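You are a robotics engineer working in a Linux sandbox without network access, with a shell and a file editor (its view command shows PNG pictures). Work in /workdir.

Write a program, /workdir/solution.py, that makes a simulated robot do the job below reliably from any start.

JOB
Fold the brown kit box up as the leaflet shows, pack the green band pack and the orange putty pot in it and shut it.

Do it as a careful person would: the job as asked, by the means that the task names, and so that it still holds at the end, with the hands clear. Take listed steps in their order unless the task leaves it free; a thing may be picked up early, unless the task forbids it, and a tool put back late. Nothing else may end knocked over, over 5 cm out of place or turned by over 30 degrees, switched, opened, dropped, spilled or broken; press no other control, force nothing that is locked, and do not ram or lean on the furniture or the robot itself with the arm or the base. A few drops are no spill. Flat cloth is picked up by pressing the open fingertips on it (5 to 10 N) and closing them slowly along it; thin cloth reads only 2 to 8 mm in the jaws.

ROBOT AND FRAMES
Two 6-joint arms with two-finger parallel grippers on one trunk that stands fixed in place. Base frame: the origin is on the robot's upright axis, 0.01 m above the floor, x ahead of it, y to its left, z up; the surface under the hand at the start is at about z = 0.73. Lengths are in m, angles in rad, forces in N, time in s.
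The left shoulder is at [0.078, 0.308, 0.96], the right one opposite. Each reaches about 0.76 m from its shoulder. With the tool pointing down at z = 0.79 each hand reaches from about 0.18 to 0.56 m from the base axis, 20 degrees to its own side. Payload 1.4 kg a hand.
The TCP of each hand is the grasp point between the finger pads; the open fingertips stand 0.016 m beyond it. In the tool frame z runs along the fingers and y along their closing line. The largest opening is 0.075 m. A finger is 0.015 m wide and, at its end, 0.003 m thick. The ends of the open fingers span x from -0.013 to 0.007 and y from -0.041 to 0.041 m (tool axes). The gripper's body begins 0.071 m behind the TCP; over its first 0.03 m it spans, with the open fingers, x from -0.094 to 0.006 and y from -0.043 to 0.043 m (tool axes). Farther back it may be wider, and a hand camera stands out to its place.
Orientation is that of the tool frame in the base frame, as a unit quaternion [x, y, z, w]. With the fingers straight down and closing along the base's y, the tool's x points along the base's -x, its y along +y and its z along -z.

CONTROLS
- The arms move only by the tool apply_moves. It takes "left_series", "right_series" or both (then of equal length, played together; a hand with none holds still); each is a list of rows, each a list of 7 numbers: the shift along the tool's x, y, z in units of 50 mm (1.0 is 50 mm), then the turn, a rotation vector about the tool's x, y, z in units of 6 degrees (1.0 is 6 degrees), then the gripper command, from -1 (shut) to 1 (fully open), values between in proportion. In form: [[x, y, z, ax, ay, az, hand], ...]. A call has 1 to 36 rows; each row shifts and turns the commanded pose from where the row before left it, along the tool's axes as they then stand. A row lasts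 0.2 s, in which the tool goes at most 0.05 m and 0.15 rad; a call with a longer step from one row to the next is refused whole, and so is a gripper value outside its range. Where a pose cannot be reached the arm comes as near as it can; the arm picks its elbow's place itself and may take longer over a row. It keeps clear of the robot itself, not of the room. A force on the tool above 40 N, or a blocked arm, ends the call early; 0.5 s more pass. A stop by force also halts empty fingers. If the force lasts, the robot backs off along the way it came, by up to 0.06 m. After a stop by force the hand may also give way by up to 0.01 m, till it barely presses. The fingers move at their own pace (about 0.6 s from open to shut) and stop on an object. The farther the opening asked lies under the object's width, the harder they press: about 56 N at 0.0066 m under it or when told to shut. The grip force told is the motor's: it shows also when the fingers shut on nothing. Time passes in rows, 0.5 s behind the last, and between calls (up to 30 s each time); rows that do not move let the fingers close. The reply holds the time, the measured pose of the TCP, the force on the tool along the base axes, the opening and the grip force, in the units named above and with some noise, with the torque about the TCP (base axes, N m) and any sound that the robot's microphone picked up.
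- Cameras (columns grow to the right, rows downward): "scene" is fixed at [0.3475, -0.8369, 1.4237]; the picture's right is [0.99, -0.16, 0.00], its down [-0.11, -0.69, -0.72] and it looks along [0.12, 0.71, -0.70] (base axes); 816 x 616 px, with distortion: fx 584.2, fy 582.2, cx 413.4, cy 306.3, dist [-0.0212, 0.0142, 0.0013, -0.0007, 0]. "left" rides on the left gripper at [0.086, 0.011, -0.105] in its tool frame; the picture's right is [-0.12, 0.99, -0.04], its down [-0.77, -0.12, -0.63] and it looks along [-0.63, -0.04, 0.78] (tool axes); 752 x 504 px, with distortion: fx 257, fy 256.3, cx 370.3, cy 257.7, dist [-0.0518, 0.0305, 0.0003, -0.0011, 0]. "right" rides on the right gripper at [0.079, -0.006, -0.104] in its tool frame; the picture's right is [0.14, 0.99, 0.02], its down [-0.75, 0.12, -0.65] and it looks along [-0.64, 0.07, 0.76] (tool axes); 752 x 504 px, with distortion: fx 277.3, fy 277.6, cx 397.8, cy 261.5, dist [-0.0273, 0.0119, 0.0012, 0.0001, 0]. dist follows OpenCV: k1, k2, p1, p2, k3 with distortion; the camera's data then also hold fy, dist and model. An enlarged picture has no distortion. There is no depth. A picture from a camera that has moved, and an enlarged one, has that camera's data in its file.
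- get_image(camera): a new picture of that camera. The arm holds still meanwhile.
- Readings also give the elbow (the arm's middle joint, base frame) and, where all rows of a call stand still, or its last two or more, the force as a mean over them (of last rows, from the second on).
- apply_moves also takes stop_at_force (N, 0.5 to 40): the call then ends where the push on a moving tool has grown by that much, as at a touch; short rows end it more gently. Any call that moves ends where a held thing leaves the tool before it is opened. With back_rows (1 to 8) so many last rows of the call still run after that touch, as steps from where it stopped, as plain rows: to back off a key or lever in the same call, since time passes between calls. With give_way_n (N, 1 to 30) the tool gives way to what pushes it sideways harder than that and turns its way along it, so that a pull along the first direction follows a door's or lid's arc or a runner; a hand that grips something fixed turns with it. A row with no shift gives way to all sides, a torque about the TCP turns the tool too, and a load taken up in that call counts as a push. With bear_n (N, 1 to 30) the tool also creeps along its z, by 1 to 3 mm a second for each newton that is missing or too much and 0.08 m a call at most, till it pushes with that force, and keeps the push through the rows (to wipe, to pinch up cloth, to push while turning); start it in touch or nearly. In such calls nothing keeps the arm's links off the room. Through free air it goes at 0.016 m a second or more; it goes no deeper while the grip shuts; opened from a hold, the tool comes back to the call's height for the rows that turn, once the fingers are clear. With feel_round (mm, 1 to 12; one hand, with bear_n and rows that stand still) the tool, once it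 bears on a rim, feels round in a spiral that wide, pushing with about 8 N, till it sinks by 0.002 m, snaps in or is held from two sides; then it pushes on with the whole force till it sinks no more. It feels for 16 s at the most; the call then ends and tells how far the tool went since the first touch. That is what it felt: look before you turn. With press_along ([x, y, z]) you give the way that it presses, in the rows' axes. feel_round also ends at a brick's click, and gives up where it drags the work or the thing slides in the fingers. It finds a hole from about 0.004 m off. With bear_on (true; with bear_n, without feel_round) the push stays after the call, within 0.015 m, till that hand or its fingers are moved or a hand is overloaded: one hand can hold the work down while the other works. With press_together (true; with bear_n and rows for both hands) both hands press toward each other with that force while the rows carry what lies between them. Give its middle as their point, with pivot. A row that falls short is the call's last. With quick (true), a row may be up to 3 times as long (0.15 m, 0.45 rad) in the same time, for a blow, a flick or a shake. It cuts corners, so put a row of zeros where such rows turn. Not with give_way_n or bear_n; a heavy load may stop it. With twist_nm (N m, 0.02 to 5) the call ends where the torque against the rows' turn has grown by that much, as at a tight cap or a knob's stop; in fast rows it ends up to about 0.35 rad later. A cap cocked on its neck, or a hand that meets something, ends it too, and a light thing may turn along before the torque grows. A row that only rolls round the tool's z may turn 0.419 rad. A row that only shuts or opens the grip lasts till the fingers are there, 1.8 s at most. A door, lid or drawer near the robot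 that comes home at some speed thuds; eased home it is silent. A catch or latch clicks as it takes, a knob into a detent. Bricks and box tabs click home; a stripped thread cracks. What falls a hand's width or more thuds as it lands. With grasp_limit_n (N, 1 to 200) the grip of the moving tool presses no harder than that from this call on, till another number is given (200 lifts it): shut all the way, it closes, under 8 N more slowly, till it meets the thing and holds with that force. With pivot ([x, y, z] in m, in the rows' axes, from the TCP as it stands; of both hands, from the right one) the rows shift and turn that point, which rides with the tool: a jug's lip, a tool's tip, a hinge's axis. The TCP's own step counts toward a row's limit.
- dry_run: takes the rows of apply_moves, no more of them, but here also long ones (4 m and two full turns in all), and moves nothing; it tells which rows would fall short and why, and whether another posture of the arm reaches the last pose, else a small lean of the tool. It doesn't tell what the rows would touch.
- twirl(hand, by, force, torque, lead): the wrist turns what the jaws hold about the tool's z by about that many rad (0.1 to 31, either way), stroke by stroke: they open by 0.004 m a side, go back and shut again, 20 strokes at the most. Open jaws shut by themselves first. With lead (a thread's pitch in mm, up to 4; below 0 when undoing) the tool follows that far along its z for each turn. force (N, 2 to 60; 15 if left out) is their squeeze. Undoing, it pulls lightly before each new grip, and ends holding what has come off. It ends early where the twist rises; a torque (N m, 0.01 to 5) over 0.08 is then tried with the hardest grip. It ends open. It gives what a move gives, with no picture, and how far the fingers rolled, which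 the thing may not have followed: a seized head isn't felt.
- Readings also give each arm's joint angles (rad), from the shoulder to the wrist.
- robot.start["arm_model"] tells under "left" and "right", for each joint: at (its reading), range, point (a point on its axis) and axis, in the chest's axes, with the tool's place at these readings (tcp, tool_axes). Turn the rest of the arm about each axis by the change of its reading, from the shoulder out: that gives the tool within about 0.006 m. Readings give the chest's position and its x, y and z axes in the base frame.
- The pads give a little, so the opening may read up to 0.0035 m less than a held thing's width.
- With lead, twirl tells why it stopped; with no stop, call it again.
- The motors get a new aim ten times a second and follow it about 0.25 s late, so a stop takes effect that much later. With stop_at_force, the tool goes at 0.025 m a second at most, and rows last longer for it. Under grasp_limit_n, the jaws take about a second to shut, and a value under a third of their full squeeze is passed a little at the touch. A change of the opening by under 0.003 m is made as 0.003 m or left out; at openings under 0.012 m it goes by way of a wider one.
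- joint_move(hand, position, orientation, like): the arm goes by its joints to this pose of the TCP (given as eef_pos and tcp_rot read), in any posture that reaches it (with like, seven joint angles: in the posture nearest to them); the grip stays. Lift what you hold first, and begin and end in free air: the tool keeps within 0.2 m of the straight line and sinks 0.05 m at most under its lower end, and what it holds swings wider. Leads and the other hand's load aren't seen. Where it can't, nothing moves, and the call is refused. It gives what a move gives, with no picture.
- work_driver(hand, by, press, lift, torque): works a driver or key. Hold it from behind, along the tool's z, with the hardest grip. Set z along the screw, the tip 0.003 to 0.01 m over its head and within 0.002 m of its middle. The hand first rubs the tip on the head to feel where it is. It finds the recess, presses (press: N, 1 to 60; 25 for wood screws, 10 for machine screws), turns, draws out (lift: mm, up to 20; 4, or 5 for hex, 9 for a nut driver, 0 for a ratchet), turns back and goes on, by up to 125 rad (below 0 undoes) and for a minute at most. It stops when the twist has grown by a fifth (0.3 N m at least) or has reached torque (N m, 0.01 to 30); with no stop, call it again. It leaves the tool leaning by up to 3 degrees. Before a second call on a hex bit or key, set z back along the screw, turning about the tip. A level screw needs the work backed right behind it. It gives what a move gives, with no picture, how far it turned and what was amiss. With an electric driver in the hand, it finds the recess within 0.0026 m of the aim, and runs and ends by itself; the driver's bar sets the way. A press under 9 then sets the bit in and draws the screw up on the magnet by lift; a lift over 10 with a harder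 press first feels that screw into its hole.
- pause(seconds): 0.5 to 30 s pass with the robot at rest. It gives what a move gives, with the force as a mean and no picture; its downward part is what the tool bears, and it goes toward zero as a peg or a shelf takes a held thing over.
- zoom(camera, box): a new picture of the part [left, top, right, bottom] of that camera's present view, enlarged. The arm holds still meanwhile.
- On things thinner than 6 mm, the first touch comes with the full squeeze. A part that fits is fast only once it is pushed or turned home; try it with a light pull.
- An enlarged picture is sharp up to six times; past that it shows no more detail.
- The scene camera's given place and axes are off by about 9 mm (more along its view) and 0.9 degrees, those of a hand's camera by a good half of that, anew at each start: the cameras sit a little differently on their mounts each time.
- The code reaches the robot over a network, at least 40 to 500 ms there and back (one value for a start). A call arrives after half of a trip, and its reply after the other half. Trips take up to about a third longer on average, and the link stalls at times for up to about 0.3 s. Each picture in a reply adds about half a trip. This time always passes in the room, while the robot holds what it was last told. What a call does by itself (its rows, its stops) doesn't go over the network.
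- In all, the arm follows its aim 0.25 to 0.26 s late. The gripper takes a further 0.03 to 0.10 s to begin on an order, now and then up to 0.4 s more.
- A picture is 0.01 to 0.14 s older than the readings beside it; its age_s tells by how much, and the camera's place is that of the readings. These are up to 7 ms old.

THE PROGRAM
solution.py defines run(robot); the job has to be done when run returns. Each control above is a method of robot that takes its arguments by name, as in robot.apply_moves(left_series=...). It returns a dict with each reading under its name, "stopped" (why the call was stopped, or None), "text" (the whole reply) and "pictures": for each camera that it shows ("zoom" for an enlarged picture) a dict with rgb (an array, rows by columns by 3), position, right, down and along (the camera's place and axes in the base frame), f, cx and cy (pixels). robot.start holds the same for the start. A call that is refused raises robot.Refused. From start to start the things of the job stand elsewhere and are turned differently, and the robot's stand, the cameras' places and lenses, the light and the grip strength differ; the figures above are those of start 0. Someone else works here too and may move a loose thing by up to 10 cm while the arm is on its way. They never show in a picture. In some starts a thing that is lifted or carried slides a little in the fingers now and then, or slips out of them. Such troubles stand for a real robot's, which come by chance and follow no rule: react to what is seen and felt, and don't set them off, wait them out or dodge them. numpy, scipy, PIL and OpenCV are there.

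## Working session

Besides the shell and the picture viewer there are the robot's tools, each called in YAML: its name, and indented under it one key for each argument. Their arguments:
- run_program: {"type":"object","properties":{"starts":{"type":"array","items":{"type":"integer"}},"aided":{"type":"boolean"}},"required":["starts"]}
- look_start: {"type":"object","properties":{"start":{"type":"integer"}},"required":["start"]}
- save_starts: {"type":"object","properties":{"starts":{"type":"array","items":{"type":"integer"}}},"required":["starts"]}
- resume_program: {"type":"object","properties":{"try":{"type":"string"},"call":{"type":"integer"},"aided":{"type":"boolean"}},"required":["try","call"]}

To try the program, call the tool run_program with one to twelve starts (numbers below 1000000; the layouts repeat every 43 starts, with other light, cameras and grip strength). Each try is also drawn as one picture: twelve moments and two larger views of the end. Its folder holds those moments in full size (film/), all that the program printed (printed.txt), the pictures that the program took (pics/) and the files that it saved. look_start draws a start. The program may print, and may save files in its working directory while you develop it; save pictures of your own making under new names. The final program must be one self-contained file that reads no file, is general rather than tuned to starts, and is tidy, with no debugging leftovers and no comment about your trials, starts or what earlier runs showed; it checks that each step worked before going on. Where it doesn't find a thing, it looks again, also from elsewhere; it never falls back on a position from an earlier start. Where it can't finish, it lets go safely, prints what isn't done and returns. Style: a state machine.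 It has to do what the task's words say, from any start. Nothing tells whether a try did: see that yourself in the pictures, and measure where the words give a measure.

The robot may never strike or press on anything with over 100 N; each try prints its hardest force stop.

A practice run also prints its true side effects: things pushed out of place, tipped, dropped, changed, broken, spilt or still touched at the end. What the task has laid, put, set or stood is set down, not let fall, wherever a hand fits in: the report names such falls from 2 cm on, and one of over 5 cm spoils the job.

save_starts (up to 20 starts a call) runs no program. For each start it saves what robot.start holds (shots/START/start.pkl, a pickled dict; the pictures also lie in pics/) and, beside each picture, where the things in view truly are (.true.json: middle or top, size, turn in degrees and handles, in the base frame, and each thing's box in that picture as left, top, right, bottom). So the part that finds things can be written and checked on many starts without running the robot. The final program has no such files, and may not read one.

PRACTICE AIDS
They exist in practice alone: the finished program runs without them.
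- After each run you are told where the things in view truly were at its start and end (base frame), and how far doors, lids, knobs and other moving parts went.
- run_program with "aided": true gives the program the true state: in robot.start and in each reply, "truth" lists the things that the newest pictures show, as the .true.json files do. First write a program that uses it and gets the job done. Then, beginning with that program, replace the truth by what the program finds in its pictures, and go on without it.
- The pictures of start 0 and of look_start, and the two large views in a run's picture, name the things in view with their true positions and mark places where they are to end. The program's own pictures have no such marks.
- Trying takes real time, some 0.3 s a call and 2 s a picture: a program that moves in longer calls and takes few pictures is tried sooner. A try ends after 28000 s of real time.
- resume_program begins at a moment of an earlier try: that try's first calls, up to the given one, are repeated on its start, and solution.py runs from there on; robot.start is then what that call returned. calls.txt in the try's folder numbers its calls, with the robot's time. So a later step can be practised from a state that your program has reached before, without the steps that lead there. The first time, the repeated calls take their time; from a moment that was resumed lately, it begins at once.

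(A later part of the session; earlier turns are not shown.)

```bash
cd /workdir && cat src/h_skills.py | head -330
```

```text
# ----------------------------------------------------------------------------
# Handling card
# ----------------------------------------------------------------------------

PITCH = (-38, 38)
SIGNS = (1, -1)
ON_FLOOR = (-65, 65), (-65, 65)
ON_LID = (-65, 65), (-230, -160)
ANYWHERE = (-76, 76), (-200, 170)
ELASTIC = 11.5
EARS_BENT_BACK = -12
ANY_COVER = {"back": (8, 22, 36, 50, 64, 78, 89), "lid": (16, 31, 46, 61, 76, 90)}
ROLLING = [(74, 40, 15), (84, 48, 20), (88, 50, 42), (88, 45, 82), (90, 55, 125)]
UNROLLED = {"front": (13, 27, 41, 54), "rim": (24,), "inner": (15, 35, 55, 73)}


def off_line(stroke, hold):
    """The cost of the turning moment that a stroke's first push has about the holding fingers."""
    return abs((hold.spot - stroke.base.spot(0, stroke.along)) @ stroke.base.axis) * 0.025 * stroke.pushes


class Hands(Rig):
    """The ways in which the robot handles the box."""

    keep = 0.64

    def __init__(self, robot):
        super().__init__(robot)
        self.rehearsed = []

    def choose(self, *search):
        if self.rehearsed:
            log('planned', *self.rehearsed[0])
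            return self.rehearsed.pop(0)
        room, plans = roomiest(*search)
        if room < TIGHT:
            raise NoRoom("the hands have no room for the next step")
        return plans

    def families(self, kind, given, choices, bounds, boxes=None):
        """The families of plans of a kind: one for each combination of the choices."""
        boxes = [self.belief.box] if boxes is None else boxes

        @functools.lru_cache
        def spaces(hand, touching):
            return [self.space(hand, touching, True, box) for box in boxes]

        def stands(plan):
            return ((space, *stand) for space in spaces(plan.hand, plan.touching) for stand in plan.stands(space.box))

        return [(functools.partial(kind, *given, *choice), bounds, stands) for choice in itertools.product(*choices)]

    def holds(self, area, force, folds, kind=Hold):
        """The ways to hold the box down within an area, given in mm, among them the present hold."""
        area, found = np.array(area) * MM, []
        for hand in HANDS:
            way = area.mean(1) - apply(inverse(self.belief.box), SHOULDER[hand])[:2]
            bearing = bearing_of(way)
            lean = -unit(way) * np.interp(np.linalg.norm(way), (0.42, 0.65), (0, 30))
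            bounds = [*area, (bearing - 120, bearing + 120), *((mid - 35, mid + 35) for mid in lean)]
            found += self.families(kind, (hand, force, folds), [], bounds)
        if self.hold and (np.abs(self.hold.spot[:2] - area.mean(1)) < np.ptp(area, axis=1) / 2 + MM).all():
            self.hold.cost, self.hold.force, self.hold.folds = 0, force, folds
            found += self.families(lambda: self.hold, (), [], [])
        return found

    def home_in(self, hand, place):
        """Brings a hand to a place that is given relative to the box, and looks till it is there."""
        for _ in range(3):
            pose, gap = place(self.belief.box)
            self.travel(hand, pose, gap)
            self.look(hand)
            if np.linalg.norm(apply(place(self.belief.box)[0], TIP) - apply(pose, TIP)) < 6 * MM:
                return
        raise Trouble("the hand does not find its place over the box")

    def take_places(self, strokes, area, force, folds=()):
        """Chooses a stroke, holds the box down for it and brings the other hand over its start."""
        stroke, hold = self.choose(strokes, self.holds(area, force, folds), off_line)
        if hold is not self.hold:
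            self.lift_off()
            self.hold_down(hold)
        self.home_in(stroke.hand, stroke.hover)
        return stroke

    def hold_down(self, hold):
        hand = hold.hand
        self.park(OTHER[hand])
        self.home_in(hand, hold.hover)
        self.land(hand, self.belief.box @ hold.local)
        self.felt_height(hand, hold.tip, hold.height)
        self.hold, hold.pose = hold, self.belief.box @ hold.local
        self.move(hand, [self.brace(0 * Z)], 0.01)
        self.where(hand)
        self.belief.loosen_box(3 * MM, 1)

    def brace(self, push):
        """The holding hand's command against a push that is given in the box's frame."""
        hold = self.hold
        force = -0.7 * self.belief.box[:3, :3] @ (push * [1, 1, 0]) - hold.force * Z
        return pressing(hold.hand, hold.pose, force, hold.tip)

    def lift_off(self):
        if self.hold:
            hold, self.hold = self.hold, None
            pose = self.pose(hold.hand)
            self.move(hold.hand, [pose, hold.gap, hold.gap, shifted(pose, (hold.rise + 0.01) * Z)], 0.015)
            self.belief.loosen_box(4 * MM, 1.5)

    def lower(self, stroke):
        """Brings the fingers down beside the card."""
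        hand, box = stroke.hand, self.belief.box
        trim = self.settle(hand, stroke.hover(box)[0])
        self.move(hand, [shifted(stroke.hover(box, up)[0], trim) for up in (0.03, 0)], 0.015, stop_at_force=GUARD)
        log('lowered', round(self.lag(hand)[2] * 1000))
        if self.lag(hand)[2] > 10 * MM:
            raise Trouble("the fingers came down on the card")

    def work(self, stroke, stages, step=0.012):
        """Runs a stroke through these angles and forces, with the holding hand bracing against it."""
        box, rows = self.belief.box, []
        for angle, force in stages:
            rows.append({stroke.hand: stroke.command(box, angle, force),
                         self.hold.hand: self.brace(stroke.station(angle)[3] * force)})
        self.move_together(rows, step)

    def drive(self, stroke, angle, goal, force):
        """Takes a stroke on to the goal, pushing harder as long as the finger falls behind."""
        hand, most = stroke.hand, 2.5 * force + 1
        for _ in range(int((goal - angle) / 6) + 6):
            aim = min(angle + 16, goal)
            self.work(stroke, [((angle + aim) / 2, force), (aim, force)])
            angle, miss = stroke.progress(self.belief.box, self.pose(hand), self.gap(hand), aim)
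            log('drive', round(aim), round(angle), round(force, 1), round(miss * 1000))
            ang(self,hand)
            if angle > goal - 3 or miss > 0.4 * stroke.radius:
                break
            force = np.clip(force + 150 * stroke.radius * np.radians(aim - angle), 0, most)
        return angle, force

    def ease_off(self, stroke, angle, force, rest):
        """Lets the crease set, follows the card back to where it rests, and lifts the hand."""
        self.call("pause", seconds=4)
        self.where(stroke.hand)
        ang(self,stroke.hand)
        self.work(stroke, [(angle + (rest - angle) * share, min(force, 3) * (1 - share))
                           for share in np.linspace(0.1, 1, 7)], 0.02)
        self.move(stroke.hand, [stroke.clear(self.belief.box, rest, 10 * MM, up) for up in (0, stroke.lift)], 0.02)
        self.belief.loosen_box(4 * MM, 2)

    def rests(self, peaks):
        """Where creases come to rest after being folded to these angles."""
        return {name: max(angle - ELASTIC, 0) * self.keep for name, angle in peaks.items()}

    def pushes(self, kind, stages, hinges, keys, depth=0.0):
        panel = PANELS[hinges[-1]]
        edge = [(p - panel.hinge) @ panel.axis for p in panel.outline
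                if (p - panel.hinge) @ panel.outward > panel.length - MM]
        along = (-0.015, 0.015) if hinges == FRONT else (min(edge) + 18 * MM, max(edge) - 18 * MM)
        return self.families(kind, (stages, hinges, keys, depth), [HANDS, SIGNS], [PITCH, along, (0.055 if hinges == LID else AJAR, OPEN)])

    def prise(self, hinges, keys, spots, force, peak=42):
        stages = [(angle, force) for angle in np.linspace(0, peak, 7)]
        stroke = self.take_places(self.pushes(Prise, stages[::6], hinges, keys), spots, 18 if hinges == LID else 24)
        hand, belief = stroke.hand, self.belief
        self.land(hand, stroke.hover(belief.box, 0)[0])
        tip = stroke.tip(stroke.gap)
        self.felt_height(hand, tip, -HALF_CARD)
        inward = -stroke.base.outward
        for back, push in ((7 * MM, 0), (2 * MM, 1.5), (-PLAY, 3), (-PLAY, 6), (-PLAY, force + 1)):
            pose = stroke.clear(belief.box, 0, back)[0]
            self.move_together([{hand: pressing(hand, pose, belief.box[:3, :3] @ (push * inward - 0.6 * force * Z), tip),
                                 OTHER[hand]: self.brace(push * inward)}], 0.01)
        self.where(hand)
        self.expected = stroke.angles(peak * 0.36)
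        self.work(stroke, stages[:3], 0.008)
        self.work(stroke, stages[3:], 0.02)
        self.ease_off(stroke, *stages[-1], peak * 0.36)
        self.look(hand)

    def push(self, hinges, keys, spots, peak, force=7.5):
        belief = self.belief
        start = sum(belief.angles[name] for name in hinges)
        panel = PANELS[hinges[-1]]
        depth = apply(panel_frame(hinges[-1], belief.angles), panel.spot(panel.length))[2] - 2 * MM
        stages = [(start, force), (max(start, 90), 4), (peak, 4)]
        stroke = self.take_places(self.pushes(Push, stages, hinges, keys, depth), spots, 24)
        self.lower(stroke)
        self.expected = self.rests(stroke.angles(peak))
        self.expected.update({name: EARS_BENT_BACK for name in stroke.touching if name.endswith(" ear")})
        if start < 60:
            self.work(stroke, [(angle, np.interp(angle, (25, 60), (force, force * 0.6)))
                               for angle in np.linspace(start, 60, 8)])
        self.where(stroke.hand)
        ang(self,stroke.hand)
        angle, force = self.drive(stroke, max(start, 60), peak, force * 0.45)
        self.ease_off(stroke, angle, force, sum(self.rests(stroke.angles(angle)).values()))
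        self.look(stroke.hand)
        return angle

    def tuck(self, ear, spots, peak):
        belief, side = self.belief, PANELS[ear].parent
        start = belief.angles[ear]
        stages = [(start, 1), (max(start, 45), 2), (95, 1.5), (peak, 1.5)]
        strokes = self.families(Tuck, (stages, ear, belief.angles[side]), [HANDS],
                                [(-30, 25), (-9, -2), (-20, 30), (AJAR, OPEN)])
        stroke = self.take_places(strokes, spots, 18)
        self.lower(stroke)
        self.expected = {ear: ANY_ANGLE}
        if start < 50:
            self.work(stroke, [(angle, 1.5) for angle in np.linspace(start, 50, 8)], 0.012)
        self.where(stroke.hand)
        ang(self,stroke.hand)
        angle, force = self.drive(stroke, max(start, 50), peak, 1.2)
        self.ease_off(stroke, angle, force, self.rests({ear: angle})[ear])
        belief.expect(side, min(belief.angles[side], 81), 6)
        self.look(*HANDS)
        return angle

    def roll(self, spots):
        """Rolls the inner wall over the ears, and keeps it there till its tabs have clicked."""
        belief = self.belief
        clasp, chock = self.choose(
            self.families(Clasp, ("left",), [SIGNS], [(-20, 20), (-0.025, 0.025)]),
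            self.families(Chock, ("right", 15), [], [(-0.065, 0.065), (-180, 180), (-35, 35), (-45, -10)]))
        now = np.array([belief.angles[name] for name in FRONT])
        taut = np.minimum(now / self.keep + ELASTIC, ROLLING[-1])
        keys = [now, taut] + [np.maximum(taut, key) for key in ROLLING if (key > taut).any()]
        given = [(sum(now), 1), (150, 3), (185, 3), (270, 0)], keys, clasp.hand, clasp.flip, clasp.pitch, clasp.along
        stroke = self.take_places(self.families(Roll, given, [], [(-16, -8)]), spots, 18)
        self.lower(stroke)
        before, self.heard = belief.angles, ""
        try:
            self.roll_over(stroke, sum(now), np.clip(sum(taut), 150, 185))
            self.pinch(clasp)
            self.clinch(clasp, chock)
        except Trouble:
            for name in ROLLED:
                belief.expect(name, before[name], 4)
            self.expected = UNROLLED
            raise
        self.locked = tuple(ROLLED)
        for name in ROLLED:
            belief.expect(name, {"rim": 81, "inner": 99}.get(name, 89.5), 0.5)
        self.look(clasp.hand)

    def roll_over(self, stroke, start, taut):
        """Takes the inner wall down between the sides; where it jams on the ears, it eases off and tries harder."""
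        hand, box = stroke.hand, self.belief.box
        self.work(stroke, [(angle, np.interp(angle, (start, taut), (1, 3))) for angle in np.linspace(start, taut, 9)])
        self.where(hand)
        fine(self,hand,*ROLLED)
        for most in (14, 18, 22, 25):
            angle, force = taut, 3.5
            while angle < 240 and force < most:
                aim = angle + 12
                self.work(stroke, [(aim, force)], 0.008)
                angle, miss = stroke.progress(box, shifted(self.pose(hand), 0.35 * MM * force * Z), self.gap(hand), aim)
                log('drive', round(aim), round(angle), round(force, 1), round(miss * 1000))
                if miss > 16 * MM:
                    raise Trouble("the finger has slipped off the inner wall")
                force = max(force + 0.3 * (aim - angle - 3), 1)
            fine(self,hand,*ROLLED)
            if angle >= 240:
                return
            self.work(stroke, [(angle, 3), (170, 1), (155, 0), (155, 0)], 0.008)
            self.where(hand)
            taut = 150
        raise Trouble("the inner wall jams")

    def unroll(self, spots):
        """Opens a half-rolled wall, which would drag the ears along if it were raised as it is."""
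        now = [self.belief.angles[name] for name in FRONT]
        stroke = self.take_places(self.families(Unroll, (now,), [HANDS, SIGNS], [PITCH, (-0.015, 0.015)]), spots, 20)
        self.lower(stroke)
        self.expected = UNROLLED
        self.work(stroke, stroke.stages)
        self.call("pause", seconds=4)
        fine(self,stroke.hand,*ROLLED)
        self.move(stroke.hand, [stroke.clear(self.belief.box, 4, -0.02, up) for up in (0.025, 0.08)], 0.015)
        self.belief.loosen_box(4 * MM, 2)
        self.look(stroke.hand)

    def pinch(self, clasp):
        hand = clasp.hand
        for name, value in ROLLED.items():
            self.belief.expect(name, value, 2)
        self.move_together([{hand: (clasp.pose(self.belief.box), 0.012), OTHER[hand]: self.brace(0 * Z)}],
                           0.008, grasp_limit_n=35)
        self.move(hand, [SHUT, SHUT, SHUT])
        self.where(hand)
        fine(self,hand,*ROLLED)
        if not 4 * MM < self.gap(hand) < 18 * MM or np.linalg.norm(self.lag(hand)) > 15 * MM:
            raise Trouble("the jaws do not hold the rolled wall")

    def bear_down(self, hand, pose, forces):
        self.move(hand, [pressing(hand, shifted(pose, -0.2 * MM * force * Z), -force * Z) for force in forces], 0.008)

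    def come_over(self, plan):
        """Brings a hand over its place while the other one hides much of the box."""
        self.travel(plan.hand, *plan.hover(self.belief.box))
        with contextlib.suppress(Unseen):
            self.look(plan.hand)

    def clinch(self, clasp, chock):
        """One hand keeps the foot of the inner wall in while the other presses the tabs into their slots."""
        belief, hand, other = self.belief, clasp.hand, chock.hand
        self.lift_off()
        self.come_over(chock)
        self.land(other, belief.box @ chock.local)
        onward = belief.box[:3, 1]
        seat = shifted(belief.box @ chock.local, (chock.slack + PLAY) * onward)

        def chocking(*forces):
            self.move(other, [pressing(other, seat, push * onward - down * Z, chock.tip) for push, down in forces], 0.006)

        chocking((4, 2), (6, 2), (6, chock.force), (3, chock.force))
        self.where(other)
        self.move(hand, [0.03, 0.03, shifted(self.aim(hand), 0.055 * Z)], 0.02, grasp_limit_n=200)
        belief.loosen_box(4 * MM, 2)
        press, _ = self.choose(self.families(Press, (hand, 27), [], [(-0.05, 0.05), (-180, 180), (-30, 30), (-10, 35)]),
                               self.families(lambda: chock, (), [], []))
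        self.come_over(press)
        fine(self,hand,*FRONT)
        pose = self.land(hand, belief.box @ press.local)
        for push in (7, 9, 11, 12):
            self.bear_down(hand, pose, (6, 12, 20, press.force))
            self.where(hand, other)
```

```bash
cd /workdir && cat src/h_skills.py | tail -n +331; cat src/b_box.py
```

```text
            fine(self,hand,*FRONT)
            if "click" not in self.heard:
                chocking((3, 0), (push, 0), (push, 5), (2, 5))
                fine(self,hand,*FRONT)
            if "click" in self.heard:
                break
            self.bear_down(hand, pose, (10,))
            chocking((3, 0), (push, 0), (push, chock.force), (3, chock.force))
            fine(self,hand,*FRONT)
        self.move(hand, [pose, press.hover(belief.box)], 0.012)
        self.move(other, [self.pose(other), shifted(chock.hover(belief.box)[0], -5 * MM * onward)], 0.008)
        belief.loosen_box(5 * MM, 2)
        if "click" not in self.heard:
            raise Trouble("the tabs have not clicked")

    def pokes(self, keys, hand, gap=SHUT):
        return self.families(Poke, (keys, gap, hand), [SIGNS], [PITCH, (-0.03, 0.03), (-0.7, 0.7)])

    def follow(self, poke, first, last, step=0.015):
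        self.move(poke.hand, [poke.command(self.belief.box, *stage) for stage in poke.leg(first, last)], step)

    def raise_back(self):
        """Swings the lid up from under its edge, slides down behind it and pushes the back wall upright."""
        belief = self.belief
        now = *_, flap = [belief.angles[name] for name in COVER]
        _, y, z = apply(panel_frame("lid", belief.angles), PANELS["flap"].hinge) / MM
        lean = np.interp(sum(now), (65, 95), (-46, -32))
        keys = [("floor", y - 32, -max(z - 18, 12), now, lean + 7, 0), ("lid", 140, 17, now, lean, 1.5),
                ("lid", 134, 10, (4, 30, flap), lean - 2, 1), ("lid", 131, 0, (14, 34, flap), -50, 0.6),
                ("lid", 131, 0, (19, 37, flap), -62, 0.4), ("lid", 30, 0, (22, 46, flap), -62, 0.5),
                ("lid", 8, 0, (55, 32, flap), -58, 1), ("back", 44, 0, (72, 28, flap), -50, 1.5),
                ("back", 44, -4, (91, 28, flap), -35, 3), ("back", 50, 0, (55, 25, flap), -55, 0),
                ("floor", -200, -65, (45, 22, flap), -45, 0)]
        poke, clamp = self.choose(self.pokes(keys, "right"), self.families(
            Clamp, ({"back": 91, "lid": 29}, "left"), [SIGNS], [PITCH, (-0.05, 0.05), (0, 30)]))
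        self.lift_off()
        self.park("right")
        self.home_in("left", clamp.hover)
        clamp.pose = shifted(belief.box @ clamp.local, self.settle("left", clamp.hover(belief.box)[0]))
        self.move("left", [clamp.pose, SHUT, SHUT], 0.012, grasp_limit_n=8)
        self.hold = clamp
        self.home_in("right", poke.hover)
        self.lower(poke)
        self.expected = {"back": 42, "lid": 22}
        self.follow(poke, 0, 5)
        fine(self,'right',*COVER)
        self.follow(poke, 5, 8)
        self.call("pause", seconds=4)
        fine(self,'right',*COVER)
        self.follow(poke, 8, 10)
        self.lift_off()
        belief.loosen_box(8 * MM, 3)
        self.look("left", "right")

    def shut_lid(self):
        """One hand brings the lid over, with a finger behind the box; the other stops the box and bends the flap in."""
        belief = self.belief
        now = *_, flap = [belief.angles[name] for name in COVER]
        over, bent, entered = (90, 65, flap), (90, 65, 115), (90, 77, 106)
        lean = min(sum(now[:2]) - 118, -36)
        back_keys = [("lid", 70, 25, now, lean, 0), ("lid", 70, 0, now, lean, 0.3),
                     ("lid", 60, 0, (86, max(now[1], 44), flap), -36, 1), ("lid", 56, 0, (90, 61, flap), -35, 1),
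                     ("lid", 70, 0, over, -33, 0.8), ("lid", 70, 0, entered, -28, 2.5),
                     ("lid", 70, 0, (90, 91, 90), -20, 6), ("lid", 70, 60, (90, 90, 90), -20, 0)]
        front_keys = [("floor", 100, -44, now, 33, 0), ("floor", 86, -44, over, 35, 0), ("floor", 108, -70, over, 30, 0),
                      ("flap", 28, 15, over, 25, 0), ("flap", 28, 0, over, 25, 0.5), ("flap", 28, 0, bent, 30, 2),
                      ("flap", 23, 0, entered, 30, 2), ("flap", 15, 25, entered, 25, 0)]
        back, = self.choose(self.pokes(back_keys, "right", OPEN))
        front, = self.choose(self.pokes(front_keys, "left"))
        self.park("right")
        self.home_in("left", front.hover)
        self.lower(front)
        self.follow(front, 0, 1)
        self.home_in("right", back.hover)
        try:
            self.follow(back, 0, 4)
            self.where(*HANDS)
            self.follow(front, 1, 3)
            self.enter_flap(back, front, self.poise_lid(back, front))
            self.follow(back, 5, 6, 0.008)
            fine(self,'left',*COVER)
            self.follow(back, 6, 7, 0.01)
        except Trouble:
            self.move("left", [front.clear(belief.box, 2, 0, up) for up in (0.02, 0.08)], 0.015)
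            self.move("right", [back.clear(belief.box, number, 0, 0.02) for number in (3, 2, 0)], 0.015)
            raise
        finally:
            belief.loosen_box(8 * MM, 3)
            for name, angle in zip(COVER, (60, 45, flap)):
                belief.expect(name, angle, 5)
            self.expected = ANY_COVER
        self.expected = {"back": (60, 75, 88), "lid": (50, 64, 78, 91), "flap": (flap, 88)}
        self.look("left", "right")

    def poise_lid(self, back, front):
        """Holds the lid at the height at which its flap clears the front wall; gives the shift that this takes."""
        belief, over, trim = self.belief, back.angles(4), 0 * Z
        for _ in range(4):
            for name, angle in over.items():
                belief.expect(name, angle, 2 if name == "back" else 5)
            belief.loosen_box(6 * MM, 2)
            self.home_in("left", lambda box: front.clear(box, 3, 0, 0.035))
            short = sum(over[name] - belief.angles[name] for name in COVER[:2])
            if abs(short) < 2.5:
                return trim
            trim = np.clip(trim - np.radians(short) * 0.06 * Z, -0.02, 0.02)
            self.move("right", [shifted(back.command(belief.box, 4, 0.8)[0], trim)], 0.01)
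        raise Trouble("the lid does not come to the right height")

    def enter_flap(self, back, front, trim):
        box = self.belief.box

        def backing(number, push):
            pose, _ = back.command(box, *back.leg(number, number)[0])
            return pressing("right", shifted(pose, trim), 0.7 * push * box[:3, 1])

        self.move_together([{"left": front.command(box, number, force), "right": backing(np.clip(number - 1, 4, 5), force)}
                            for number, force in front.leg(3, 7)], 0.008)
        fine(self,'left',*COVER)

    def grips(self, walls, stand):
        return self.families(Grip, (self.belief.angles,), [walls, HANDS, SIGNS], [(-48, 48), (-0.055, 0.055)],
                             [self.belief.box, self.belief.box_at(stand)])

    def grip_wall(self, grip):
        self.lift_off()
        self.park(OTHER[grip.hand])
        self.home_in(grip.hand, grip.hover)
        box = self.belief.box
        self.move(grip.hand, [grip.hover(box, 0.04), grip.hover(box, 0), (grip.pose(box), SHUT), SHUT], 0.015, grasp_limit_n=30)
        self.where(grip.hand)

    def slide(self, grip, stand):
        box, goal = self.belief.box, self.belief.box_at(stand)
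        self.move(grip.hand, [grip.pose(blend(box, goal, share), 0, 2 * MM) for share in np.linspace(0, 1, 6)], 0.012)
        self.where(*HANDS)
        goal = shifted(goal, self.lag(grip.hand) * [1, 1, 0])
        self.move(grip.hand, [grip.pose(goal), grip.hover(goal, 0), AJAR, grip.hover(goal, 0.06)], 0.012)
        self.belief.expect_box(*goal[:2, 3], stand[2], 6 * MM, 3)

    def shift(self, walls, stand):
        """Slides the box to another stand by one of its upright walls."""
        grip, = self.choose(self.grips(walls, stand))
        self.grip_wall(grip)
        self.slide(grip, stand)
        self.look(grip.hand, "scene")

    def draw_out(self, walls, covered, stand):
        """Draws the blank from under a cloth that lies on these points, while the other hand keeps the cloth in place."""
        belief, way = self.belief, self.belief.box[:3, 1]
        x, y, _ = apply(inverse(belief.box), covered).T
        spot = np.clip(x[y >= np.median(y)].mean(), -0.06, 0.06), y.max() + 8 * MM
        pins = self.families(Pin, (spot, np.ptp(y) + 20 * MM), [], [(60, 120), (-5, 5), (15, 40)])
        pin, grip = self.choose(pins, self.grips(walls, stand))
        hand = pin.hand
        self.grip_wall(grip)
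        self.home_in(hand, pin.hover)
        start = shifted(self.land(hand, belief.box @ pin.local), 2 * MM * Z)
        end = shifted(start, -pin.length * way)
        pinning = pressing(hand, shifted(end, -4 * MM * Z), -pin.force * Z)
        self.move(hand, [start, end, SHUT, SHUT, pinning], 0.006, grasp_limit_n=30)
        self.where(hand)
        fine(self,hand,'flap')
        self.slide(grip, stand)
        fine(self,hand,'flap')
        self.move(hand, [end, pin.gap, pin.gap, pin.gap, *(shifted(start, up * Z) for up in (5 * MM, 0.08))], 0.012)
        self.look(grip.hand, "scene")

    def viewpoint(self, hand, target, turn, sway, height):
        peer, = self.choose(self.families(Peer, (hand, target, turn, sway, height), [], [(-0.05, 0.15), (5, 38), (0, 0.08)]))
        return peer.pose

    def calibrate(self, hand):
        self.park(OTHER[hand])
        views = []
        for spot, turn, sway, height in (((0, 0, 0), 70, 15, 0.16), ((0.04, 0, 0), 0, 0, 0.19),
                                         ((0.06, 0.04, 0), -70, -15, 0.1)):
            self.travel(hand, self.viewpoint(hand, apply(self.belief.box, spot), turn, sway, height), OPEN)
            views.append(self.picture(hand))
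        find_fingertips(self.belief, hand, views)
        for view in views:
            self.take_in([view], {})
        return views


# ----------------------------------------------------------------------------
# The box: origin in the middle of its floor, y to the front wall, x to the far side
# ----------------------------------------------------------------------------

HALF_CARD = 1.5 * MM


class Panel:
    """A stiff panel of the blank: its hinge and its outline, in mm, as the blank lies flat."""

    def __init__(self, parent, hinge, outward, outline):
        self.parent = parent
        self.outward = np.asarray(outward, float)
        self.hinge = self.outward * hinge * MM
        self.axis = np.cross(self.outward, Z)
        points = np.array([(x, y, 0.0) for x, y in outline]) * MM
        area = np.cross(points, np.roll(points, -1, 0))[:, 2].sum()
        self.outline = points if area > 0 else points[::-1]
        self.length = ((points - self.hinge) @ self.outward).max()
        self.slab = block(*zip(points.min(0) - HALF_CARD * Z, points.max(0) + HALF_CARD * Z))
        self.hinge = self.hinge + self.axis * (self.slab.mean(0) @ self.axis)
        self.pivot = pivot(self.hinge, self.axis)

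    def spot(self, out, along=0.0, up=0.0):
        """The point so far out from the hinge's middle, along the hinge and above the card's middle."""
        return self.hinge + out * self.outward + along * self.axis + up * Z


def make_panels():
    def mirrored(half):
        return half + [(-x, y) for x, y in half[::-1]]

    def flipped(points, sx, sy=1):
        return [(sx * x, sy * y) for x, y in points]

    side = [(91.5, -78), (143.2, -78), (143.2, 78), (91.5, 78)]
    ear = [(94.6, 78), (141.5, 78), (141.5, 117), (131.4, 137), (94.6, 137)]
    wing = [(87.2, -140.7), (93.3, -140.9), (103.5, -147.5), (116, -161), (124.6, -174.7),
            (132.5, -190), (132.5, -263.5), (87.2, -281.5)]
    panels = {
        "floor": Panel(None, 0, Y, mirrored([(91.5, -81.5), (91.5, 81.5)])),
        "front": Panel("floor", 81.5, Y, mirrored([(91.3, 81.5), (91.3, 134.5)])),
        "rim": Panel("front", 134.5, Y, mirrored([(87.6, 134.5), (87.6, 141.4)])),
        "inner": Panel("rim", 141.4, Y, mirrored([(87.6, 141.4), (84.5, 189.8)])),
        "back": Panel("floor", 81.5, -Y, mirrored([(91.3, -81.5), (91.3, -134.6)])),
        "lid": Panel("back", 134.6, -Y, mirrored([(87.2, -134.6), (87.2, -287.3)])),
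        "flap": Panel("lid", 287.3, -Y, mirrored([(83.3, -287.3), (71.3, -333)])),
    }
    for name, sx in (("near", -1), ("far", 1)):
        panels[name] = Panel("floor", 91.5, sx * X, flipped(side, sx))
        panels[name + " front ear"] = Panel(name, 78, Y, flipped(ear, sx))
        panels[name + " back ear"] = Panel(name, 78, -Y, flipped(ear, sx, -1))
        panels[name + " wing"] = Panel("lid", 87.2, sx * X, flipped(wing, sx))
    return panels


PANELS = make_panels()
HINGES = [name for name in PANELS if name != "floor"]


def panel_frame(name, angles):
    """The move from a panel's place in the flat blank to its folded place."""
    if name == "floor":
        return IDENTITY
    panel = PANELS[name]
    return panel_frame(panel.parent, angles) @ turned(panel.pivot, math.radians(angles.get(name, 0.0)))


def panel_frames(angles):
    return {name: panel_frame(name, angles) for name in PANELS}
```

```bash
cd /workdir && cat src/g_strokes.py
```

```text
# ----------------------------------------------------------------------------
# Strokes: where a hand is, in the box's frame, at each angle of the panel that it folds
# ----------------------------------------------------------------------------

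PLAY = 4 * MM
FINGER = 3 * MM
AJAR = 0.04
FRONT = ("front", "rim", "inner")
FRONT_EARS = ("near front ear", "far front ear")
ROLLED = {"front": 89, "rim": 57, "inner": 122, "near": 88, "far": 88, "near front ear": 90, "far front ear": 90}
COVER = ("back", "lid", "flap")
LID = ("lid",)


class Plan:
    """A way to use a hand: the panels that its fingers may touch, and distances of its own to be kept."""

    touching, spare = (), ()


class Hold(Plan):
    """Shut fingers that press flat card onto the table."""

    height, gap, rise = HALF_CARD, SHUT, 0.03

    def __init__(self, hand, force, folds, x, y, yaw, lean_x, lean_y):
        self.folds = folds
        rot = spin((-lean_y, lean_x, 0), 1) @ attitude(yaw)
        self.hand, self.force, self.spot, self.tip = hand, force, np.array([x, y, 0]), lowest_tip(rot)
        self.local = tip_pose(self.spot + self.height * Z, rot, self.tip)
        self.cost = (5 + (lean_x ** 2 + lean_y ** 2) / 160) * MM

    def __repr__(self):
        return f"Hold {self.hand} {(self.spot[:2]*1000).round()} lean {np.degrees(-self.local[:2,2]).round()} x {self.local[:2,0]}"

    def hover(self, box):
        return shifted(box @ self.local, self.rise * Z), self.gap

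    def stands(self, box):
        yield box @ self.local, self.gap, (), pressing(self.hand, box @ self.local, -self.force * Z, self.tip)
        yield *self.hover(box), ()
        if self.folds:
            yield box @ self.local, SHUT, self.folds


class Pin(Hold):
    """Parted fingers, leaning away from a cloth, slide off the flap, gather the cloth and press it onto the table."""

    gap, rise, touching = 0.06, 0.05, ("cloth",)

    def __init__(self, start, length, *attitude):
        super().__init__("right", 10, (), *start, *attitude)
        self.length = length

    def stands(self, box):
        return [*super().stands(box), (box @ shifted(self.local, -self.length * Y), self.gap, ())]


class Peer(Plan):
    """An open hand that shows its camera a target from above."""

    def __init__(self, hand, target, turn, sway, height, back, lean, higher):
        way = unit((target - SHOULDER[hand]) * [1, 1, 0])
        bearing = bearing_of(way)
        rot = spin(way, sway) @ attitude(bearing + turn, bearing + 180, lean)
        self.hand, self.pose = hand, tip_pose(target - way * back + (height + higher) * Z, rot)
        self.cost = (abs(back) + higher) / 10 + abs(lean) * 0.1 * MM

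    def __repr__(self):
        return "Peer"

    def stands(self, box):
        return [(self.pose, OPEN, ())]


class Stroke(Plan):
    """The jaws stand across the hinge of a base panel; the outer finger is the one beyond it."""

    radius = 38 * MM
    pushes = 0.0
    berth, lift = 8 * MM, 0.04

    def __init__(self, stages, base, hand, flip, pitch, along):
        self.stages, self.base, self.hand, self.flip, self.along = stages, PANELS[base], hand, flip, along
        across = flip * self.base.outward
        self.upright = spin(self.base.outward, pitch) @ np.array([np.cross(Z, across), across, -Z]).T
        self.cost = pitch ** 2 / 130 * MM + abs(along) * 0.03
        self.text = f"{type(self).__name__} {hand} {base} at{along*1000:.0f} f{flip:.0f} p{pitch:.0f}"

    def __repr__(self):
        return self.text + f" g{(getattr(self,'gap',0) or 0)*1000:.0f}"

    def attitude(self, lean):
        return spin(self.base.axis, lean) @ self.upright

    def outer_tip(self, gap):
        return lowest_tip(self.upright, self.flip * gap / 2)

    def inner_tip(self, gap):
        return self.outer_tip(-gap)

    def command(self, box, angle, force):
        """The pose and opening under which the working finger pushes with this force."""
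        point, rot, gap, way = self.station(angle)
        pose = box @ tip_pose(point + way * [1, 1, 0] * PLAY * min(force, 1), rot, self.tip(gap))
        return pressing(self.hand, pose, box[:3, :3] @ way * force, self.tip(gap)), gap

    def clear(self, box, angle, back, up=0.0):
        """The pose and opening with the working finger drawn back from the card."""
        point, rot, gap, way = self.station(angle)
        return box @ tip_pose(point - unit(way * [1, 1, 0]) * back + up * Z, rot, self.tip(gap)), gap

    def stands(self, box):
        for angle, force in self.stages:
            yield *self.clear(box, angle, 0), self.angles(angle), self.command(box, angle, force)[0]
        for stand in (self.hover(box, 0), self.hover(box)):
            yield *stand, self.angles(self.stages[0][0])

    def hover(self, box, up=0.035):
        return self.clear(box, self.stages[0][0], self.berth, up)

    def progress(self, box, pose, gap, near):
        tip, angles = apply(inverse(box) @ pose, self.tip(gap)), near + np.arange(-40, 41)
        misses = [np.linalg.norm(point + way * [1, 1, 0] * PLAY - tip)
                  for point, _, _, way in map(self.station, angles)]
        return angles[np.argmin(misses)], min(misses)


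class Push(Stroke):
    """The outer finger carries the edge of the last of some hinged panels up and over."""

    def __init__(self, stages, hinges, keys, depth, hand, flip, pitch, along, gap, lean=-7):
        super().__init__(stages, hinges[-1], hand, flip, pitch, along)
        self.lean, self.gap, self.hinges, self.depth = lean, gap, hinges, depth
        self.pushes = stages[0][1]
        self.keys, self.tip = np.array(keys, float), self.outer_tip
        self.touching = hinges + tuple(name for name in PANELS if name.endswith(" ear") and PANELS[name].parent in hinges)
        if hinges == LID:
            self.touching, self.berth, self.lift = COVER, 25 * MM, 0.1

    def angles(self, angle):
        return {name: np.interp(angle, self.keys.sum(1), key) for name, key in zip(self.hinges, self.keys.T)}

    def station(self, angle):
        pose, rot = panel_frame(self.hinges[-1], self.angles(angle)), self.attitude(self.lean)
        edge = apply(pose, self.base.spot(self.base.length, self.along, -HALF_CARD))
        depth = np.interp(angle, (60, 90), (min(self.depth, 14 * MM), 14 * MM))
        point = edge - depth * spin(self.base.axis, max(angle, 90 + self.lean)) @ self.base.outward
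        return point, rot, self.gap, spin(self.base.axis, max(angle, 90 - angle / 3)) @ Z


class Prise(Push):
    """The outer fingertip presses against the cut edge of flat card and lifts it by friction."""

    def station(self, angle):
        return *super().station(angle)[:3], spin(self.base.axis, 90 + max(angle - 16, -angle / 4)) @ Z


class Poke(Stroke):
    """The tips of shut fingers follow the outside of back wall, lid and flap; the keys' numbers stand for angles.

    A key is a panel, the tips' distances in mm from its hinge and off its outer face, the three
    angles, the hand's lean to the front and its force.
    """

    touching = COVER + FRONT

    def __init__(self, keys, gap, hand, flip, pitch, along, sway):
        super().__init__([(number, key[-1]) for number, key in enumerate(keys)], "lid", hand, flip, pitch, along)
        self.keys, self.gap, self.sway = keys, gap, sway
        self.cost += abs(along) * 0.3 + sway ** 2 * 10 * MM
        self.text += f' s{sway:.1f}'

    def tip(self, gap):
        return TIP - self.flip * gap / 2 * Y

    def between(self, number, column):
        first = min(int(number), len(self.keys) - 2)
        a, b = (np.array(column(key), float) for key in self.keys[first:first + 2])
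        return a + (b - a) * (number - first)

    def angles(self, number):
        return dict(zip(COVER, self.between(number, lambda key: key[3])))

    def station(self, number):
        def spot(key):
            pose = panel_frame(key[0], self.angles(number))
            point = apply(pose, PANELS[key[0]].spot(key[1] * MM, 0, -key[2] * MM - HALF_CARD - FINGER))
            return point + self.along * X, pose[:3, 2]

        point, way = self.between(number, spot)
        lean = self.between(number, lambda key: key[4])
        return point, self.attitude(lean) @ spin(Y, self.sway * (abs(lean) - 30)), self.gap, way

    def hover(self, box, up=0.035):
        return self.clear(box, 0, 0, up)

    def leg(self, first, last):
        """The stages from one key to another."""
        return [(number, self.between(number, lambda key: key[5])) for number in np.arange(first, last + 0.1, 0.25)]


class Tuck(Stroke):
    """The straight edge of the outer finger takes an ear round; it starts low, to spare the side."""

    radius = 42 * MM

    def __init__(self, stages, ear, side_angle, hand, pitch, lean, turn, gap):
        self.name, self.ear, self.side = ear, PANELS[ear], PANELS[ear].parent
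        flip = PANELS[self.side].axis @ self.ear.outward
        super().__init__(stages, self.side, hand, flip, flip * pitch, 0.0)
        self.touching, self.tip, self.side_angle = (ear, self.side), self.outer_tip, side_angle
        self.lean, self.gap, self.turned = lean, gap, spin(Z, -flip * turn) @ self.upright
        self.cost += abs(turn) * 0.2 * MM + (lean + 9) * MM + 0.3 * (gap - AJAR)
        self.text += f" t{turn:.0f} l{lean:.0f}"

    def angles(self, angle):
        rest = self.side_angle
        sides = rest, min(rest + 7, 96), min(rest + 5, 91.5), min(rest, 91.5)
        return {self.side: np.interp(angle, (0, 15, 60, 100), sides), self.name: angle}

    def station(self, angle):
        pose = panel_frame(self.name, self.angles(angle))
        way, outward = pose[:3, 2], pose[:3, :3] @ self.ear.outward
        rot = spin(self.base.axis, np.interp(angle, (110, 155), (self.lean, 9))) @ self.turned
        height = np.interp(angle, (20, 60, 125, 155), (20 * MM, 28 * MM, 18 * MM, 14 * MM))
        length = (0.048 - height) / -rot[2, 2]
        edge = np.array([(0.007, self.flip * back * (FINGER + 0.2 * up), TIP[2] - up)
                         for up in (length, 0) for back in (0, 1)])
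        edge = (edge - self.tip(0)) @ rot.T
        spot = apply(pose, self.ear.spot(self.radius, 0, -HALF_CARD) + 20 * MM * self.base.outward)
        point = np.linalg.solve([way, outward, Z], [way @ spot - (edge @ way).max(),
                                                    outward @ (spot - edge[0]), height])
        return point, rot, self.gap, way

    def hover(self, box, up=0.06):
        overhang = min(up, 0.035) / np.tan(np.radians(min(self.side_angle, 90)))
        return self.clear(box, self.stages[0][0], 11 * MM + overhang, up)


class Roll(Push):
    """The inner finger takes the inner wall over and down while the outer one backs the front wall."""

    def __init__(self, stages, keys, hand, flip, pitch, along, lean):
        super().__init__(stages, FRONT, keys, None, hand, flip, pitch, along, None, lean)
        self.tip, self.touching = self.inner_tip, FRONT + FRONT_EARS

    def station(self, angle):
        pose = panel_frame("inner", self.angles(angle))
        lean = self.lean * np.interp(angle, (90, 150, 180, 235, 268), (0.5, 1, 1, 0.45, 0))
        across = spin(self.base.axis, lean) @ Y
        radius = np.interp(angle, (100, 150, 215, 250), (29, 39, 39, 30)) * MM
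        point = apply(pose, self.base.spot(radius, self.along, -HALF_CARD))
        point = point + across * np.interp(angle - lean, (150, 200), (FINGER, 0))
        wall = PANELS["front"].hinge[1] + HALF_CARD + np.interp(angle, (90, 150, 200, 250), (50 * MM, 25 * MM, 14 * MM, 3 * MM))
        wall = max(wall, apply(pose, self.base.hinge)[1] + 6 * MM)
        way = spin(self.base.axis, np.clip(min(self.angles(angle)["front"] + 100, 180), angle - 30, 1.5 * angle - 45)) @ Z
        return point, self.attitude(lean), np.clip((wall - point[1]) / across[1], 13 * MM, OPEN), way


class Unroll(Stroke):
    """Shut fingers push a half-rolled wall open by its edge and press it flat; the keys' numbers stand for angles."""

    touching, gap = FRONT + FRONT_EARS, SHUT

    def __init__(self, now, hand, flip, pitch, along):
        super().__init__(list(enumerate((1, 2, 3, 3, 7))), "inner", hand, flip, pitch, along)
        self.keys, self.tip = np.array([now, (now[0] / 2, *now[1:]), (0, *now[1:]), (0, 10, 40), (0, 0, 0)]), self.outer_tip

    def angles(self, number):
        return {name: np.interp(number, range(5), key) for name, key in zip(FRONT, self.keys.T)}

    def station(self, number):
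        edge = apply(panel_frame("inner", self.angles(number)), self.base.spot(self.base.length, self.along, HALF_CARD))
        way = spin(X, np.interp(number, (2, 3, 4), (0, -25, -90))) @ Y
        return edge - 14 * MM * np.cross(X, way) - 2 * FINGER * way[1] * Y, self.upright, SHUT, way


class Clasp(Stroke):
    """The jaws pinch the rolled wall together."""

    def __init__(self, hand, flip, pitch, along):
        super().__init__((), "inner", hand, flip, pitch, along)
        self.touching, self.pitch = FRONT + FRONT_EARS, pitch

    def pose(self, box, up=0.0):
        return box @ tip_pose((self.along, 78 * MM, 32 * MM + up), self.attitude(-1))

    def stands(self, box):
        return [(self.pose(box, up), 0.02, ROLLED) for up in (0, 0.04)]


class Chock(Hold):
    """Shut fingers stand on the floor against the foot of the inner wall."""

    def __init__(self, hand, force, x, *attitude):
        super().__init__(hand, force, (), x, 0.06, *attitude)
        fingers = apply(self.local, hand_parts(SHUT)[:2])
        self.slack = 73.5 * MM - fingers[:, :4, 1].max()
        self.cost = self.cost / 3 + 3 * max(fingers[..., 1].max() - fingers[:, :4, 1].max(), 0)

    def stands(self, box):
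        return [(shifted(pose, -5 * MM * box[:3, 1]), gap, ROLLED, *commands) for pose, gap, _, *commands in super().stands(box)]


class Press(Hold):
    """The flat ends of shut fingers press on the ridge of the rolled wall."""

    height = 57.5 * MM

    def __init__(self, hand, force, x, *attitude):
        super().__init__(hand, force, (), x, 0.075, *attitude)
        rot = self.local[:3, :3]
        self.touching, self.tip, self.local = FRONT + FRONT_EARS, TIP, tip_pose(self.spot + self.height * Z, rot)
        breadth = np.abs(rot[1, :2]) @ (11 * MM, 2 * FINGER)
        self.cost = self.cost / 2 + 4 * (12.6 * MM - breadth) + 0.1 * max(abs(rot[1, 2]) - 0.3, 0)


class Grip(Stroke):
    """The jaws hold a wall upright by its faces."""

    def __init__(self, angles, wall, hand, flip, pitch, along):
        super().__init__((), wall, hand, flip, pitch, along)
        self.touching, self.overhang = (wall,), 30 * MM * np.cos(np.radians(angles[wall]))

    def pose(self, box, out=0.0, up=0.0):
        return box @ tip_pose(self.base.spot(out, self.along, 26 * MM + up), self.upright)

    def hover(self, box, up=0.045):
        return self.pose(box, self.overhang, up), AJAR

    def stands(self, box):
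        return [(*self.hover(box, up), ()) for up in (0, 0.045)]


class Clamp(Stroke):
    """The jaws hold the box by the top of its finished front wall, leaning away from the lid."""

    touching = FRONT + FRONT_EARS
    force, tip, gap, rise = 3, TIP, 0.032, 0.04

    def __init__(self, folds, hand, flip, pitch, along, lean):
        super().__init__((), "front", hand, flip, pitch, along)
        self.folds, self.spot = folds, np.array([along, 78 * MM, 42 * MM])
        self.local = tip_pose(self.spot, self.attitude(-lean))
        self.cost += lean * 0.3 * MM
        self.text += f" l{lean:.0f}"

    def hover(self, box):
        return shifted(box @ self.local, self.rise * Z), self.gap

    def stands(self, box):
        return [(box @ self.local, self.gap, self.folds), (*self.hover(box), ())]
```

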